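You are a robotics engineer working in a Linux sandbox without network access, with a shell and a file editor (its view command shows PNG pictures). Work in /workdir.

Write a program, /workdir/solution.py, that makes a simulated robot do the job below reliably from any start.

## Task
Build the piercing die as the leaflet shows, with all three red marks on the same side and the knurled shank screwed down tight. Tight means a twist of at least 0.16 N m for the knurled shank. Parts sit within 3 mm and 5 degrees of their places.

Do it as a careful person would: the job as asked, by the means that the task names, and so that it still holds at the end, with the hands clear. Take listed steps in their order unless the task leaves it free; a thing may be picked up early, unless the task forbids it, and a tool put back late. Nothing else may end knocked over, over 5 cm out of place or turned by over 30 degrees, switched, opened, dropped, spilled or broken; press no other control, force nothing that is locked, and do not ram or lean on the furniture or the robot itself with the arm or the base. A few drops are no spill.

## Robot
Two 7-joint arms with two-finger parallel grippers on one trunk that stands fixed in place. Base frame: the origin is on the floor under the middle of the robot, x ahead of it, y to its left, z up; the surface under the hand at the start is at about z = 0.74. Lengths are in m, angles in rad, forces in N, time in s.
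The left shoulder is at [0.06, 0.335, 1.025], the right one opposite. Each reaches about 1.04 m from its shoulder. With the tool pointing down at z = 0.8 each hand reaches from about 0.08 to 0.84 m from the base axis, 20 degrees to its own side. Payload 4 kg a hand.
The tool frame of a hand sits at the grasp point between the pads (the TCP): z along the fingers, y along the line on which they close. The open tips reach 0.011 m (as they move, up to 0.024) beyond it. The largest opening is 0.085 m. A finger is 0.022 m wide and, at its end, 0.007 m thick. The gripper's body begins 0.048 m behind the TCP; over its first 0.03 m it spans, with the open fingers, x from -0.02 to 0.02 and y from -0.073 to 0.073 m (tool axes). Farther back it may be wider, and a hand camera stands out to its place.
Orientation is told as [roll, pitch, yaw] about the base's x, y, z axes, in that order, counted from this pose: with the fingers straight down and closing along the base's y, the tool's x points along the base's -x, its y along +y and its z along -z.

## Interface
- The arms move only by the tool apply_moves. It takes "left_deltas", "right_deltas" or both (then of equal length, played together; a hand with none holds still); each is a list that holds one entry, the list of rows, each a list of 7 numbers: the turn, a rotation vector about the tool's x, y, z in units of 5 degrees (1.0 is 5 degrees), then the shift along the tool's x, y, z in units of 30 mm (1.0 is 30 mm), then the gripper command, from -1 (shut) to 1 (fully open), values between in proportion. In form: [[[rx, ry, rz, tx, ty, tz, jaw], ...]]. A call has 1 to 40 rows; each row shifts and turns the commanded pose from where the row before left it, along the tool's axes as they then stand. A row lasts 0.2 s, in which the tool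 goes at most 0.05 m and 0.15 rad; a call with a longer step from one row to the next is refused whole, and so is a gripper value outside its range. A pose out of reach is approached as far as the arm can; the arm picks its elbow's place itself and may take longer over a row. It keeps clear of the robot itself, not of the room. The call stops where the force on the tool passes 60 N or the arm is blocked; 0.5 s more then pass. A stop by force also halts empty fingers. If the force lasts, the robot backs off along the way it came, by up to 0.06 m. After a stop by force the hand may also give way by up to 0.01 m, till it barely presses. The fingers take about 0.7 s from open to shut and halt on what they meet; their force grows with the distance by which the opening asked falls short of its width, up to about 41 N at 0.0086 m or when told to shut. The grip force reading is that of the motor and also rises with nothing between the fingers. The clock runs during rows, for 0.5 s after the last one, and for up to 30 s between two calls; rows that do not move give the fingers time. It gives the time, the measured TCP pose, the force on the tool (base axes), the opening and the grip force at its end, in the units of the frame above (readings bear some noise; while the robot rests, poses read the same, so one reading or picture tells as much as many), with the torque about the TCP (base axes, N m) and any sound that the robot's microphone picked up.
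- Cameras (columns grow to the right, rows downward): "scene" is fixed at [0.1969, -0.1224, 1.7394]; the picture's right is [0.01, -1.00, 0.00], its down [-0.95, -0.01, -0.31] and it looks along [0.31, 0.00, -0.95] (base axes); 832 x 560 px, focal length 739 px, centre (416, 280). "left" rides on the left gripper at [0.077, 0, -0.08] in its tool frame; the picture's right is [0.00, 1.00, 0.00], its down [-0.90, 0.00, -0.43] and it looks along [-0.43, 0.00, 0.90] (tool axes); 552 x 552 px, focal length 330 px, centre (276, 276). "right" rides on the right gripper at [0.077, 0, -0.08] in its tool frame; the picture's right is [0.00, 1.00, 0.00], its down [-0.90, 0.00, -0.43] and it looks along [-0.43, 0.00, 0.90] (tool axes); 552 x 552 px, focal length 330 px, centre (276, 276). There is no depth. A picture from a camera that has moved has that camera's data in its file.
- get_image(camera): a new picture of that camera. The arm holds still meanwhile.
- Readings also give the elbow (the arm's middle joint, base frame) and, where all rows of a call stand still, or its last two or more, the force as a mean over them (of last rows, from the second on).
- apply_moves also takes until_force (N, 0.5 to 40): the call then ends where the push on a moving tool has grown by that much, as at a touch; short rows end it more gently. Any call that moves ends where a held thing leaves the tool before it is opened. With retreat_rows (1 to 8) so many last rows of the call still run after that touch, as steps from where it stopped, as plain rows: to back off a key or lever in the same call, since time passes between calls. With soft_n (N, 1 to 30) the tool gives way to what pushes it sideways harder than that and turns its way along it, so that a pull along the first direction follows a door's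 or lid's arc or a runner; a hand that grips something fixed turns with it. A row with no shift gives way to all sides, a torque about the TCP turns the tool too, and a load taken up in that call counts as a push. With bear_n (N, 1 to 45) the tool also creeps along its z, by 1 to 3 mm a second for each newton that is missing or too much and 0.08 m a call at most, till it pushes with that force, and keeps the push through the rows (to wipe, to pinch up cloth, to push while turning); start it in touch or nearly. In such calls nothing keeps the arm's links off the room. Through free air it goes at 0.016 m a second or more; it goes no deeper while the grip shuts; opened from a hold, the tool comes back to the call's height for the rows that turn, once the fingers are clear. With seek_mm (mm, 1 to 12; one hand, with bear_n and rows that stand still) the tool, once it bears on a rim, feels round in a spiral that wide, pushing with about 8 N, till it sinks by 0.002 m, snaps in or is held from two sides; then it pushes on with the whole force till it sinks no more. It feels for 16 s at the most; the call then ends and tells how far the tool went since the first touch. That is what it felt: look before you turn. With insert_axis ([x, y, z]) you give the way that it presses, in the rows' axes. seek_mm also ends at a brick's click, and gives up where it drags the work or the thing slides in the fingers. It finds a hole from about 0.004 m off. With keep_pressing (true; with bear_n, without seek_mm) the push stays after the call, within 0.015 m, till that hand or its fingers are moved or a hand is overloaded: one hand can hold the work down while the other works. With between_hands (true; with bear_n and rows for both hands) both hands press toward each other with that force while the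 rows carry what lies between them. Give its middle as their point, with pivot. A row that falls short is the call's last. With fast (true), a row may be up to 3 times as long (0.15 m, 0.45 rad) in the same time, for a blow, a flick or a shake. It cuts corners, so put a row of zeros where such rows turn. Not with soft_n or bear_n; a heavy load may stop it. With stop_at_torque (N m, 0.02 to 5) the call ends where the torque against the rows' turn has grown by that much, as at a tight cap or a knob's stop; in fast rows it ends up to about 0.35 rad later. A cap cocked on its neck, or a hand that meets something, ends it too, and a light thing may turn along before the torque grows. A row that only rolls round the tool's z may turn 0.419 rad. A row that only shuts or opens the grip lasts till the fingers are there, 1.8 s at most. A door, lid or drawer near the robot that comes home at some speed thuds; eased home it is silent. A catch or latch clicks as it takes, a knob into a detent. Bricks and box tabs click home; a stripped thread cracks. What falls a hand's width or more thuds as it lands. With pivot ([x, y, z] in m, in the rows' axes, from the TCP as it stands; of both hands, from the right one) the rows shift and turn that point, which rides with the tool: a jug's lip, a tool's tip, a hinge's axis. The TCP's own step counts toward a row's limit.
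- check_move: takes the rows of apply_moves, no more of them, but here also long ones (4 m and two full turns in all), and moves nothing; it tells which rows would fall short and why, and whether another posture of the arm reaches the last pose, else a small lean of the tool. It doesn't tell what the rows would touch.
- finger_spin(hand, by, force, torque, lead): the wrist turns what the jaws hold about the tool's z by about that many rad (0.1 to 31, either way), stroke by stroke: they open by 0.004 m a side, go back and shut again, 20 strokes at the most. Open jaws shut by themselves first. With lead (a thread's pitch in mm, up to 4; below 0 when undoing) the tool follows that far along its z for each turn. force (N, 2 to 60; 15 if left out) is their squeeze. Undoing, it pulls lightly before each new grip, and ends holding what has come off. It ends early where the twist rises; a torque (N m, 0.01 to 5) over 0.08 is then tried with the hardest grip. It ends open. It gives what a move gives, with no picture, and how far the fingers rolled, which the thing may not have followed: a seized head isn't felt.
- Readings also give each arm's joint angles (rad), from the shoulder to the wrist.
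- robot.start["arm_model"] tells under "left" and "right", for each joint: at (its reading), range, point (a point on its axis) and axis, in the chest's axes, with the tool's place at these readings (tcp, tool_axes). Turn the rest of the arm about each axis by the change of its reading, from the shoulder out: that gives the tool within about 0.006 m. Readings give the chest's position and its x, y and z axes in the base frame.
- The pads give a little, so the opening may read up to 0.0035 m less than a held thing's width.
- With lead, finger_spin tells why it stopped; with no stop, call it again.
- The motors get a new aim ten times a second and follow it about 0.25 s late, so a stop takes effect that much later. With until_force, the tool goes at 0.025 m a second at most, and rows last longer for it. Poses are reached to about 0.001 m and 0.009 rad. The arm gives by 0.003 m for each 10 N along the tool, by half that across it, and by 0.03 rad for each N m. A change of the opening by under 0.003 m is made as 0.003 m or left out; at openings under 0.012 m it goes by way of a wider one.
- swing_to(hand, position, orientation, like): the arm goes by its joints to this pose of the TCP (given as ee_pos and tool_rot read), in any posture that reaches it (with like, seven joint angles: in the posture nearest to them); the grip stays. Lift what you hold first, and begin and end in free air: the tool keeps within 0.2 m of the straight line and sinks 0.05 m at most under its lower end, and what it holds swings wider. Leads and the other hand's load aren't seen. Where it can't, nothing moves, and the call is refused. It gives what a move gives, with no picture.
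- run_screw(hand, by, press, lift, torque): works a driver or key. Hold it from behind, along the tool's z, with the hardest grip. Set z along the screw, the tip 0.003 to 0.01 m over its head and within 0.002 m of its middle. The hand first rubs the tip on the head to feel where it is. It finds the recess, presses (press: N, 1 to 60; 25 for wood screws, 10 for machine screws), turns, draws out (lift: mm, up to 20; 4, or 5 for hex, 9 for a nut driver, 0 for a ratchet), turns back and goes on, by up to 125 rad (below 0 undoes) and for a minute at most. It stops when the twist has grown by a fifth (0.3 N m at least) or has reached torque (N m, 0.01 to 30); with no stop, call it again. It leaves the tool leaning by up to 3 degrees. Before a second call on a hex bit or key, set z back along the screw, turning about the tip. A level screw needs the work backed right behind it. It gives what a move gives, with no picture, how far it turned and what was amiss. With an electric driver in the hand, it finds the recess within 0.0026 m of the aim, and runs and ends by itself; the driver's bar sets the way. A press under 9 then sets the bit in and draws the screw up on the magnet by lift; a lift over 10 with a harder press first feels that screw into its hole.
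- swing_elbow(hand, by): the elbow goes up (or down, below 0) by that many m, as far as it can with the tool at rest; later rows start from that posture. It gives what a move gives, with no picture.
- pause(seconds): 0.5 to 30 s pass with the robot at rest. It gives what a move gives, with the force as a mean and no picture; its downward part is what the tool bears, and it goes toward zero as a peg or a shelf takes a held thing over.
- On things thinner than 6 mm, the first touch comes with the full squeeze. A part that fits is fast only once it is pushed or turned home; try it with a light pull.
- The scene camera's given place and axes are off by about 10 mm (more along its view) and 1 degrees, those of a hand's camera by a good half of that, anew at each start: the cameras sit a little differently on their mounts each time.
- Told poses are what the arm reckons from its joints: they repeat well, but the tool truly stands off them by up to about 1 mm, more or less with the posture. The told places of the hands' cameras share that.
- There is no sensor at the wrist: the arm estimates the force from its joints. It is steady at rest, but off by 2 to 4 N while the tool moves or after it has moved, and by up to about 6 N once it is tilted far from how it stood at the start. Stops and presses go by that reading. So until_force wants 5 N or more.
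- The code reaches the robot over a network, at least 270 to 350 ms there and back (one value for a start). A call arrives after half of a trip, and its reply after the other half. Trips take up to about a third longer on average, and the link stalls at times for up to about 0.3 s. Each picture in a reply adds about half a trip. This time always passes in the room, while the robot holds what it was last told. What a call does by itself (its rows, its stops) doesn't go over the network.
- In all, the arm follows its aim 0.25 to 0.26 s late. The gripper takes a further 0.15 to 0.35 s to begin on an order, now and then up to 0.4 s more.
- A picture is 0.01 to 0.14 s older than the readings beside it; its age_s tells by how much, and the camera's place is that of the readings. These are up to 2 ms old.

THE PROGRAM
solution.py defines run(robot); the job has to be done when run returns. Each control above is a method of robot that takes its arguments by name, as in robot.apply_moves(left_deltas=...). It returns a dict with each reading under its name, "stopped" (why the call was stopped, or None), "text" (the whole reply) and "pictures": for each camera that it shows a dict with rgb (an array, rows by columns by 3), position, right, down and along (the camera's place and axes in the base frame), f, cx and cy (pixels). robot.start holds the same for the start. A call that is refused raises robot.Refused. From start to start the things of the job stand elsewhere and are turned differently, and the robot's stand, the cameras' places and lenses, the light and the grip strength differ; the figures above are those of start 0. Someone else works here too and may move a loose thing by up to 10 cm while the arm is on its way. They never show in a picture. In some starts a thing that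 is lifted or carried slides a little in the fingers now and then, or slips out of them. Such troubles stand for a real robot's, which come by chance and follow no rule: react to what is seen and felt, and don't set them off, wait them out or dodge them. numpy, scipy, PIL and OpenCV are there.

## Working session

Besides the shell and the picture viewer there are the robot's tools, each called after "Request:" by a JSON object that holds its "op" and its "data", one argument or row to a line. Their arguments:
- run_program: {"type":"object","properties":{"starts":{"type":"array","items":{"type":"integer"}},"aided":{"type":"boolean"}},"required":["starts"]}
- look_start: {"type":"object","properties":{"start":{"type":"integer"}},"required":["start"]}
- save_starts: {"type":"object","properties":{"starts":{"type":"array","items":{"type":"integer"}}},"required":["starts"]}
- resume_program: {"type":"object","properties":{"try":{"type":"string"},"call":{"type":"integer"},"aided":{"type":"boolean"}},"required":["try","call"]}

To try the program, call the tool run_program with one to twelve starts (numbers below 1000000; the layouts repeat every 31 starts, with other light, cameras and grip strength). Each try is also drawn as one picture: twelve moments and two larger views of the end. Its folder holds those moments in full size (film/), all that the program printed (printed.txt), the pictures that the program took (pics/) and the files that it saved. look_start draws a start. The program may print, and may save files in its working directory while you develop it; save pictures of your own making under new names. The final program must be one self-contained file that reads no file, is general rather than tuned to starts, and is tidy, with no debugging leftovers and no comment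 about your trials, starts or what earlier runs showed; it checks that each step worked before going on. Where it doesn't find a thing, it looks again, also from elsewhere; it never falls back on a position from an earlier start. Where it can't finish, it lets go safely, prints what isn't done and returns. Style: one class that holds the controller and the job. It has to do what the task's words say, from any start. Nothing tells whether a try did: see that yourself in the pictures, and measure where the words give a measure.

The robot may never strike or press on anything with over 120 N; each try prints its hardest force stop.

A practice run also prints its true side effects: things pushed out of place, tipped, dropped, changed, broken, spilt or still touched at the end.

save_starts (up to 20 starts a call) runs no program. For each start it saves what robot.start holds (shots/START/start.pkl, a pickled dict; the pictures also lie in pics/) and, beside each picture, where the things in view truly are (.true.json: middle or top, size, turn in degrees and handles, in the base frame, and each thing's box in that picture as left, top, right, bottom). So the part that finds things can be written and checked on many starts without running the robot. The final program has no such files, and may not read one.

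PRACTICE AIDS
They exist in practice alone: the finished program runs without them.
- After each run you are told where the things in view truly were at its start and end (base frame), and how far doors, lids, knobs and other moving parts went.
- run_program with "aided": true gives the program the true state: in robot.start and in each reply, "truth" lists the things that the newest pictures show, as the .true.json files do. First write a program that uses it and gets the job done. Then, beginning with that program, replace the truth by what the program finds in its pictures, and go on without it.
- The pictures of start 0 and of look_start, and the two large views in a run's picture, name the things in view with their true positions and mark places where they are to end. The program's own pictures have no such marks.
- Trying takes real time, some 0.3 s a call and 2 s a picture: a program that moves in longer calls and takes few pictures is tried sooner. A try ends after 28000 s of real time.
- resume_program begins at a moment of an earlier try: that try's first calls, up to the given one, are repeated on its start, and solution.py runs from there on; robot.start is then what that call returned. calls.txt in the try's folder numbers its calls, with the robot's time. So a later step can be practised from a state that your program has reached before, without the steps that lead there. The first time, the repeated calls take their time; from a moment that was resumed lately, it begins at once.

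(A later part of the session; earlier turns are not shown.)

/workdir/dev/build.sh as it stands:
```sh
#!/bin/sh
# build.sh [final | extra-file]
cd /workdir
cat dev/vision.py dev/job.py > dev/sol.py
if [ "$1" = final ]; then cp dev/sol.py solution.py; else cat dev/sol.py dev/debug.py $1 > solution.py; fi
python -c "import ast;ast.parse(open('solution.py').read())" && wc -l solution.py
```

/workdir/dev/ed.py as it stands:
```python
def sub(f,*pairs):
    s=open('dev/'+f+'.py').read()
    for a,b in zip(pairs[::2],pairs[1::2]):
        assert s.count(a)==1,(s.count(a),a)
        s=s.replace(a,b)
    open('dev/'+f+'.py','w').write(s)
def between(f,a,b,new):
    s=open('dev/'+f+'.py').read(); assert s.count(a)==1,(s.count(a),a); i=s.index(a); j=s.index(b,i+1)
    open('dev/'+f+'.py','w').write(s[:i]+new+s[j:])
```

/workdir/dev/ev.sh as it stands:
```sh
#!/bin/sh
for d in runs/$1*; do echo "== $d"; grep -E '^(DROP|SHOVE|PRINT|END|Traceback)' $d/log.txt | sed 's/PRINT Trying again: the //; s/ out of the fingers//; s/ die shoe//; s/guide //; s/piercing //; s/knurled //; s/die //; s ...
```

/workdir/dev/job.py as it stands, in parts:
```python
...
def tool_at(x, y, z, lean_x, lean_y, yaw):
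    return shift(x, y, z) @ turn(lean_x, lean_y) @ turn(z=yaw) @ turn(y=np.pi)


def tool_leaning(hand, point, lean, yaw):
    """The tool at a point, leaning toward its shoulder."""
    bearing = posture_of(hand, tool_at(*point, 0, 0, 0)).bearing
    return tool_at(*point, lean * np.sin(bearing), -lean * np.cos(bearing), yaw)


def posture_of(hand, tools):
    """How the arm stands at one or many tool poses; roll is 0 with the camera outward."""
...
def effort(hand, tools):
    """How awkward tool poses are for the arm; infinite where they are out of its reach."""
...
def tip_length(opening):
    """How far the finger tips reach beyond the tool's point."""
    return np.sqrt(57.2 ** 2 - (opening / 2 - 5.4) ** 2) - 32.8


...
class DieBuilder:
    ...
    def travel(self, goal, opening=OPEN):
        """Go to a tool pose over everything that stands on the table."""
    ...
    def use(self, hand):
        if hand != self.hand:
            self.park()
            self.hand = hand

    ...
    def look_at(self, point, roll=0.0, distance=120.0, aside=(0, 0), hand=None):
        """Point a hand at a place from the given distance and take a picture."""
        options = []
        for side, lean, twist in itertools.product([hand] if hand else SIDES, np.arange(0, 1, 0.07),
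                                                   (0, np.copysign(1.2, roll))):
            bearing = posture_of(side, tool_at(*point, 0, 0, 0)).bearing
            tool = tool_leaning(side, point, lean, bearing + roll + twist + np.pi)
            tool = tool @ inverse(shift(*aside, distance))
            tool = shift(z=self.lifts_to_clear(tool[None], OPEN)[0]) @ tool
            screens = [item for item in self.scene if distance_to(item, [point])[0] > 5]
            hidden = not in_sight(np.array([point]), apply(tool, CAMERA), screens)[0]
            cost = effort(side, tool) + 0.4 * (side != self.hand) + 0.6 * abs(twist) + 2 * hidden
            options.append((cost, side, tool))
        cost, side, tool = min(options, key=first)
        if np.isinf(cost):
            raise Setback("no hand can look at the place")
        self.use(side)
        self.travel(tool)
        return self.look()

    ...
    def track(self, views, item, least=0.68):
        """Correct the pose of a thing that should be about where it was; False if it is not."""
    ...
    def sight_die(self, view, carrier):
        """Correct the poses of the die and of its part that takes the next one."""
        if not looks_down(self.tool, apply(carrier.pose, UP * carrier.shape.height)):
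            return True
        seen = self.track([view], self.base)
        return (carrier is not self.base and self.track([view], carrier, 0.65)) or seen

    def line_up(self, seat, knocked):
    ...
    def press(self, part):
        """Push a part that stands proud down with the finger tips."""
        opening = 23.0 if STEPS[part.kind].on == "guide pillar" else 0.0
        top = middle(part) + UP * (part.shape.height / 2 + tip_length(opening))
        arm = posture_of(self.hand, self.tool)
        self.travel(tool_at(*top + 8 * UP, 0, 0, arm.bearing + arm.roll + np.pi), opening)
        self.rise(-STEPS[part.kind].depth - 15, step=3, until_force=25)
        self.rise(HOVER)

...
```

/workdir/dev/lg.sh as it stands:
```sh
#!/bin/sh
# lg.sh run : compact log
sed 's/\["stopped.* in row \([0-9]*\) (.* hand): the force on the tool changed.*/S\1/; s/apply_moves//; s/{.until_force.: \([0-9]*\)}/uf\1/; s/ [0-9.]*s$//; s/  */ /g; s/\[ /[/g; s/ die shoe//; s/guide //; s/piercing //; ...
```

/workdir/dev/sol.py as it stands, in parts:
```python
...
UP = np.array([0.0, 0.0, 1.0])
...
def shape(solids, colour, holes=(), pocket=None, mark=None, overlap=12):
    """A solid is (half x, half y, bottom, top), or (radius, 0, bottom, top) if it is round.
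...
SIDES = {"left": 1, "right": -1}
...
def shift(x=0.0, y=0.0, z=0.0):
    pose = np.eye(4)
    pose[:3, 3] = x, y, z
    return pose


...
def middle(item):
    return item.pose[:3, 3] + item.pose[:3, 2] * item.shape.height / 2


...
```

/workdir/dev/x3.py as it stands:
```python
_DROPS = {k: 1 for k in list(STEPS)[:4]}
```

Request:
{"op": "run_program", "data": {
  "starts": [48,54,56,34,37,61,39,57],
  "aided": true
}}

```text
start 48: the program ran to its end; ended at 770 s after 262 calls; force stops 0; side effects: none; picture: runs/016_start48/film.png
truly, at the start (base frame, m): guide pillar middle [0.674, 0.328, 0.806], turned -69.0 degrees; die spring middle [0.721, 0.204, 0.789], turned -69.0 degrees; guide bush middle [0.61, 0.303, 0.774], turned -69.0 degrees; guide pillar middle [0.695, 0.272, 0.806], turned -69.0 degrees; die spring middle [0.657, 0.18, 0.789], turned -69.0 degrees; guide bush middle [0.634, 0.24, 0.774], turned -69.0 degrees; die block middle [0.664, -0.168, 0.774], turned -89.0 degrees; die insert middle [0.73, -0.152, 0.774], turned -89.0 degrees; piercing punch middle [0.778, -0.151, 0.77], turned -89.0 degrees; die insert middle [0.731, -0.2, 0.774], turned -89.0 degrees; piercing punch middle [0.779, -0.199, 0.77], turned -89.0 degrees; die insert middle [0.732, -0.248, 0.774], turned -89.0 degrees; piercing punch middle [0.78, -0.247, 0.77], turned -89.0 degrees; upper die shoe middle [0.797, 0.014, 0.77], turned -88.0 degrees; knurled shank middle [0.563, -0.282, 0.769], turned -142.0 degrees; pillar board middle [0.667, 0.25, 0.75], turned -69.0 degrees
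truly, at the end (base frame, m): guide pillar middle [0.663, -0.056, 0.808], turned -106.0 degrees; die spring middle [0.664, 0.076, 0.797], turned -91.0 degrees; guide bush middle [0.663, -0.056, 0.842], turned -90.0 degrees; guide pillar middle [0.664, 0.076, 0.808], turned -77.0 degrees; die spring middle [0.662, -0.056, 0.797], turned -91.0 degrees; guide bush middle [0.663, 0.076, 0.842], turned -88.0 degrees; die block middle [0.663, 0.01, 0.772], turned -91.0 degrees; upper die shoe middle [0.663, 0.01, 0.836], turned -90.0 degrees; knurled shank middle [0.663, 0.01, 0.867], turned -112.0 degrees; pillar board middle [0.667, 0.25, 0.75], turned -69.0 degrees
The die is built and the shank is tight.

start 54: the program ran to its end; ended at 758 s after 264 calls; force stops 0; side effects: none; picture: runs/016_start54/film.png
truly, at the start (base frame, m): guide pillar middle [0.498, 0.408, 0.806], turned -60.0 degrees; die spring middle [0.563, 0.293, 0.789], turned -60.0 degrees; guide bush middle [0.439, 0.374, 0.774], turned -60.0 degrees; guide pillar middle [0.527, 0.355, 0.806], turned -60.0 degrees; die spring middle [0.504, 0.259, 0.789], turned -60.0 degrees; guide bush middle [0.472, 0.315, 0.774], turned -60.0 degrees; die block middle [0.573, -0.084, 0.774], turned -118.0 degrees; die insert middle [0.638, -0.102, 0.774], turned -118.0 degrees; piercing punch middle [0.681, -0.124, 0.77], turned -118.0 degrees; die insert middle [0.616, -0.144, 0.774], turned -118.0 degrees; piercing punch middle [0.658, -0.167, 0.77], turned -118.0 degrees; die insert middle [0.593, -0.186, 0.774], turned -118.0 degrees; piercing punch middle [0.635, -0.209, 0.77], turned -118.0 degrees; upper die shoe middle [0.686, 0.14, 0.77], turned -95.0 degrees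; knurled shank middle [0.483, -0.121, 0.764], turned 50.0 degrees; pillar board middle [0.503, 0.33, 0.75], turned -60.0 degrees
truly, at the end (base frame, m): guide pillar middle [0.53, 0.034, 0.808], turned -105.0 degrees; die spring middle [0.53, 0.166, 0.797], turned -75.0 degrees; guide bush middle [0.53, 0.034, 0.842], turned -89.0 degrees; guide pillar middle [0.53, 0.166, 0.808], turned -75.0 degrees; die spring middle [0.53, 0.034, 0.797], turned -75.0 degrees; guide bush middle [0.529, 0.166, 0.842], turned -74.0 degrees; die block middle [0.53, 0.1, 0.772], turned -90.0 degrees; die insert middle [0.513, 0.1, 0.772], turned -136.0 degrees; piercing punch middle [0.513, 0.1, 0.83], turned -134.0 degrees; piercing punch middle [0.538, 0.115, 0.83], turned -74.0 degrees; upper die shoe middle [0.53, 0.1, 0.836], turned -89.0 degrees; knurled shank middle [0.53, 0.1, 0.867], turned -63.0 degrees; pillar board middle [0.503, 0.33, 0.75], turned -60.0 degrees; punch board middle [0.591, -0.156, 0.752], turned -118.0 degrees
The die is built and the shank is tight.

start 56: the program ran to its end; ended at 899 s after 308 calls; force stops 0; side effects: none; picture: runs/016_start56/film.png
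truly, at the start (base frame, m): guide pillar middle [0.76, 0.229, 0.806], turned -116.0 degrees; die spring middle [0.702, 0.111, 0.789], turned -116.0 degrees; guide bush middle [0.699, 0.259, 0.774], turned -116.0 degrees; guide pillar middle [0.734, 0.175, 0.806], turned -116.0 degrees; die spring middle [0.641, 0.141, 0.789], turned -116.0 degrees; guide bush middle [0.669, 0.198, 0.774], turned -116.0 degrees; die block middle [0.672, -0.264, 0.774], turned -92.0 degrees; die insert middle [0.739, -0.251, 0.774], turned -92.0 degrees; piercing punch middle [0.787, -0.253, 0.77], turned -92.0 degrees; die insert middle [0.737, -0.299, 0.774], turned -92.0 degrees; piercing punch middle [0.785, -0.301, 0.77], turned -92.0 degrees; die insert middle [0.735, -0.347, 0.774], turned -92.0 degrees; piercing punch middle [0.783, -0.349, 0.77], turned -92.0 degrees; upper die shoe middle [0.851, -0.028, 0.77], turned -87.0 degrees; knurled shank middle [0.479, -0.251, 0.769], turned 125.0 degrees; pillar board middle [0.699, 0.182, 0.75], turned -116.0 degrees
truly, at the end (base frame, m): guide pillar middle [0.674, -0.117, 0.808], turned -135.0 degrees; die spring middle [0.674, 0.015, 0.797], turned -121.0 degrees; guide bush middle [0.674, -0.117, 0.842], turned -133.0 degrees; guide pillar middle [0.673, 0.015, 0.808], turned -135.0 degrees; die spring middle [0.673, -0.117, 0.797], turned -135.0 degrees; guide bush middle [0.673, 0.015, 0.842], turned -134.0 degrees; die block middle [0.673, -0.051, 0.772], turned -90.0 degrees; piercing punch middle [0.682, -0.066, 0.83], turned -71.0 degrees; die insert middle [0.656, -0.051, 0.772], turned -90.0 degrees; piercing punch middle [0.656, -0.051, 0.83], turned -88.0 degrees; piercing punch middle [0.682, -0.036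, 0.83], turned -32.0 degrees; upper die shoe middle [0.673, -0.051, 0.836], turned -89.0 degrees; knurled shank middle [0.673, -0.051, 0.867], turned 141.0 degrees; punch board middle [0.72, -0.321, 0.752], turned -92.0 degrees
The die is built and the shank is tight.

start 34: the program ran to its end; ended at 848 s after 291 calls; force stops 0; side effects: none; picture: runs/016_start34/film.png
truly, at the start (base frame, m): guide pillar middle [0.571, 0.342, 0.806], turned -64.0 degrees; die spring middle [0.628, 0.223, 0.789], turned -64.0 degrees; guide bush middle [0.51, 0.313, 0.774], turned -64.0 degrees; guide pillar middle [0.597, 0.288, 0.806], turned -64.0 degrees; die spring middle [0.567, 0.194, 0.789], turned -64.0 degrees; guide bush middle [0.539, 0.251, 0.774], turned -64.0 degrees; die block middle [0.631, -0.204, 0.774], turned -83.0 degrees; die insert middle [0.694, -0.181, 0.774], turned -83.0 degrees; piercing punch middle [0.742, -0.174, 0.77], turned -83.0 degrees; die insert middle [0.7, -0.228, 0.774], turned -83.0 degrees; piercing punch middle [0.748, -0.222, 0.77], turned -83.0 degrees; die insert middle [0.707, -0.276, 0.774], turned -83.0 degrees; piercing punch middle [0.754, -0.27, 0.77], turned -83.0 degrees; upper die shoe middle [0.801, -0.01, 0.77], turned -101.0 degrees; knurled shank middle [0.55, -0.281, 0.769], turned -85.0 degrees; pillar board middle [0.571, 0.264, 0.75], turned -64.0 degrees
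truly, at the end (base frame, m): guide pillar middle [0.63, -0.066, 0.808], turned -61.0 degrees; die spring middle [0.63, 0.066, 0.797], turned -60.0 degrees; guide bush middle [0.63, -0.066, 0.842], turned -29.0 degrees; guide pillar middle [0.63, 0.066, 0.808], turned -31.0 degrees; die spring middle [0.63, -0.067, 0.797], turned -45.0 degrees; guide bush middle [0.629, 0.066, 0.842], turned -60.0 degrees; die block middle [0.63, 0.0, 0.772], turned -90.0 degrees; upper die shoe middle [0.629, -0.001, 0.836], turned -89.0 degrees; knurled shank middle [0.629, -0.001, 0.867], turned -64.0 degrees; pillar board middle [0.513, 0.268, 0.75], turned -37.0 degrees; punch board middle [0.687, -0.252, 0.752], turned -83.0 degrees
The die is built and the shank is tight.

start 37: the program ran to its end; ended at 826 s after 287 calls; force stops 0; side effects: none; picture: runs/016_start37/film.png
truly, at the start (base frame, m): guide pillar middle [0.666, 0.406, 0.806], turned -88.0 degrees; die spring middle [0.672, 0.274, 0.789], turned -88.0 degrees; guide bush middle [0.598, 0.403, 0.774], turned -88.0 degrees; guide pillar middle [0.669, 0.346, 0.806], turned -88.0 degrees; die spring middle [0.604, 0.271, 0.789], turned -88.0 degrees; guide bush middle [0.601, 0.335, 0.774], turned -88.0 degrees; die block middle [0.645, -0.073, 0.774], turned -96.0 degrees; die insert middle [0.712, -0.065, 0.774], turned -96.0 degrees; piercing punch middle [0.76, -0.07, 0.77], turned -96.0 degrees; die insert middle [0.707, -0.113, 0.774], turned -96.0 degrees; piercing punch middle [0.755, -0.118, 0.77], turned -96.0 degrees; die insert middle [0.702, -0.16, 0.774], turned -96.0 degrees; piercing punch middle [0.75, -0.165, 0.77], turned -96.0 degrees; upper die shoe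 middle [0.838, 0.12, 0.77], turned -98.0 degrees; knurled shank middle [0.857, -0.021, 0.769], turned -104.0 degrees; pillar board middle [0.635, 0.335, 0.75], turned -88.0 degrees
truly, at the end (base frame, m): guide pillar middle [0.68, 0.034, 0.808], turned -120.0 degrees; die spring middle [0.68, 0.166, 0.797], turned -90.0 degrees; guide bush middle [0.68, 0.034, 0.842], turned -120.0 degrees; guide pillar middle [0.68, 0.166, 0.808], turned -106.0 degrees; die spring middle [0.68, 0.034, 0.797], turned -105.0 degrees; guide bush middle [0.68, 0.166, 0.842], turned -111.0 degrees; die block middle [0.68, 0.1, 0.772], turned -90.0 degrees; piercing punch middle [0.688, 0.085, 0.83], turned -95.0 degrees; die insert middle [0.663, 0.099, 0.772], turned -90.0 degrees; upper die shoe middle [0.68, 0.1, 0.836], turned -90.0 degrees; knurled shank middle [0.68, 0.1, 0.867], turned -74.0 degrees; pillar board middle [0.635, 0.335, 0.75], turned -88.0 degrees
The die is built and the shank is tight.

start 61: the program ran to its end; ended at 825 s after 275 calls; force stops 0; side effects: none; picture: runs/016_start61/film.png
truly, at the start (base frame, m): guide pillar middle [0.74, 0.244, 0.806], turned -94.0 degrees; die spring middle [0.732, 0.112, 0.789], turned -94.0 degrees; guide bush middle [0.673, 0.248, 0.774], turned -94.0 degrees; guide pillar middle [0.737, 0.184, 0.806], turned -94.0 degrees; die spring middle [0.664, 0.116, 0.789], turned -94.0 degrees; guide bush middle [0.668, 0.18, 0.774], turned -94.0 degrees; die block middle [0.652, -0.272, 0.774], turned -105.0 degrees; die insert middle [0.72, -0.274, 0.774], turned -105.0 degrees; piercing punch middle [0.766, -0.286, 0.77], turned -105.0 degrees; die insert middle [0.708, -0.321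, 0.774], turned -105.0 degrees; piercing punch middle [0.754, -0.333, 0.77], turned -105.0 degrees; die insert middle [0.695, -0.367, 0.774], turned -105.0 degrees; piercing punch middle [0.742, -0.379, 0.77], turned -105.0 degrees; upper die shoe middle [0.831, -0.085, 0.77], turned -101.0 degrees; knurled shank middle [0.52, -0.377, 0.762], turned 92.0 degrees; pillar board middle [0.702, 0.176, 0.75], turned -94.0 degrees
truly, at the end (base frame, m): guide pillar middle [0.68, -0.166, 0.808], turned -135.0 degrees; guide bush middle [0.681, -0.166, 0.842], turned -119.0 degrees; guide pillar middle [0.68, -0.034, 0.808], turned -120.0 degrees; die spring middle [0.681, -0.166, 0.797], turned -119.0 degrees; guide bush middle [0.679, -0.035, 0.842], turned -97.0 degrees; die block middle [0.68, -0.1, 0.772], turned -90.0 degrees; piercing punch middle [0.689, -0.116, 0.83], turned -86.0 degrees; piercing punch middle [0.663, -0.101, 0.83], turned -103.0 degrees; piercing punch middle [0.688, -0.086, 0.83], turned -42.0 degrees; upper die shoe middle [0.68, -0.101, 0.836], turned -89.0 degrees; knurled shank middle [0.68, -0.101, 0.867], turned 178.0 degrees; punch board middle [0.687, -0.338, 0.752], turned -105.0 degrees
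The die is built and the shank is tight.

start 39: the program ran to its end; ended at 794 s after 272 calls; force stops 0; side effects: none; picture: runs/016_start39/film.png
truly, at the start (base frame, m): guide pillar middle [0.727, 0.359, 0.806], turned -109.0 degrees; die spring middle [0.683, 0.234, 0.789], turned -109.0 degrees; guide bush middle [0.662, 0.381, 0.774], turned -109.0 degrees; guide pillar middle [0.707, 0.302, 0.806], turned -109.0 degrees; die spring middle [0.619, 0.256, 0.789], turned -109.0 degrees; guide bush middle [0.64, 0.317, 0.774], turned -109.0 degrees; die block middle [0.552, -0.143, 0.774], turned -88.0 degrees; die insert middle [0.617, -0.125, 0.774], turned -88.0 degrees; piercing punch middle [0.665, -0.124, 0.77], turned -88.0 degrees; die insert middle [0.619, -0.173, 0.774], turned -88.0 degrees; piercing punch middle [0.667, -0.172, 0.77], turned -88.0 degrees; die insert middle [0.62, -0.221, 0.774], turned -88.0 degrees; piercing punch middle [0.668, -0.22, 0.77], turned -88.0 degrees; upper die shoe middle [0.729, 0.028, 0.77], turned -73.0 degrees; knurled shank middle [0.542, -0.378, 0.763], turned -114.0 degrees; pillar board middle [0.672, 0.304, 0.75], turned -109.0 degrees
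truly, at the end (base frame, m): guide pillar middle [0.581, -0.016, 0.808], turned -134.0 degrees; die spring middle [0.58, 0.116, 0.797], turned -134.0 degrees; guide bush middle [0.581, -0.016, 0.842], turned -150.0 degrees; guide pillar middle [0.58, 0.116, 0.808], turned -149.0 degrees; die spring middle [0.58, -0.016, 0.797], turned -135.0 degrees; guide bush middle [0.58, 0.116, 0.842], turned -135.0 degrees; die block middle [0.58, 0.05, 0.772], turned -90.0 degrees; die insert middle [0.563, 0.05, 0.772], turned -106.0 degrees; upper die shoe middle [0.58, 0.05, 0.836], turned -89.0 degrees; knurled shank middle [0.58, 0.05, 0.867], turned -107.0 degrees; pillar board middle [0.672, 0.304, 0.75], turned -109.0 degrees; punch board middle [0.603, -0.196, 0.752], turned -88.0 degrees
The die is built and the shank is tight.

start 57: the program ran to its end; ended at 822 s after 278 calls; force stops 0; side effects: none; picture: runs/016_start57/film.png
truly, at the start (base frame, m): guide pillar middle [0.587, 0.255, 0.806], turned -117.0 degrees; die spring middle [0.527, 0.138, 0.789], turned -117.0 degrees; guide bush middle [0.527, 0.287, 0.774], turned -117.0 degrees; guide pillar middle [0.56, 0.202, 0.806], turned -117.0 degrees; die spring middle [0.466, 0.169, 0.789], turned -117.0 degrees; guide bush middle [0.496, 0.226, 0.774], turned -117.0 degrees; die block middle [0.546, -0.264, 0.774], turned -102.0 degrees; die insert middle [0.614, -0.263, 0.774], turned -102.0 degrees; piercing punch middle [0.661, -0.274, 0.77], turned -102.0 degrees; die insert middle [0.604, -0.31, 0.774], turned -102.0 degrees; piercing punch middle [0.651, -0.32, 0.77], turned -102.0 degrees; die insert middle [0.594, -0.357, 0.774], turned -102.0 degrees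; piercing punch middle [0.641, -0.367, 0.77], turned -102.0 degrees; upper die shoe middle [0.699, -0.03, 0.77], turned -86.0 degrees; knurled shank middle [0.768, -0.335, 0.769], turned -59.0 degrees; punch board middle [0.584, -0.329, 0.752], turned -102.0 degrees
truly, at the end (base frame, m): guide pillar middle [0.58, -0.116, 0.808], turned -149.0 degrees; guide bush middle [0.58, -0.116, 0.842], turned -150.0 degrees; guide pillar middle [0.58, 0.016, 0.808], turned -134.0 degrees; die spring middle [0.58, -0.116, 0.797], turned -134.0 degrees; guide bush middle [0.58, 0.016, 0.842], turned -135.0 degrees; die block middle [0.58, -0.05, 0.772], turned -90.0 degrees; piercing punch middle [0.589, -0.065, 0.83], turned -75.0 degrees; die insert middle [0.563, -0.05, 0.772], turned -105.0 degrees; upper die shoe middle [0.58, -0.05, 0.836], turned -90.0 degrees; knurled shank middle [0.58, -0.05, 0.867], turned -63.0 degrees; punch board middle [0.584, -0.329, 0.752], turned -102.0 degrees; pillar board middle [0.525, 0.209, 0.75], turned -117.0 degrees
The die is built and the shank is tight.
```

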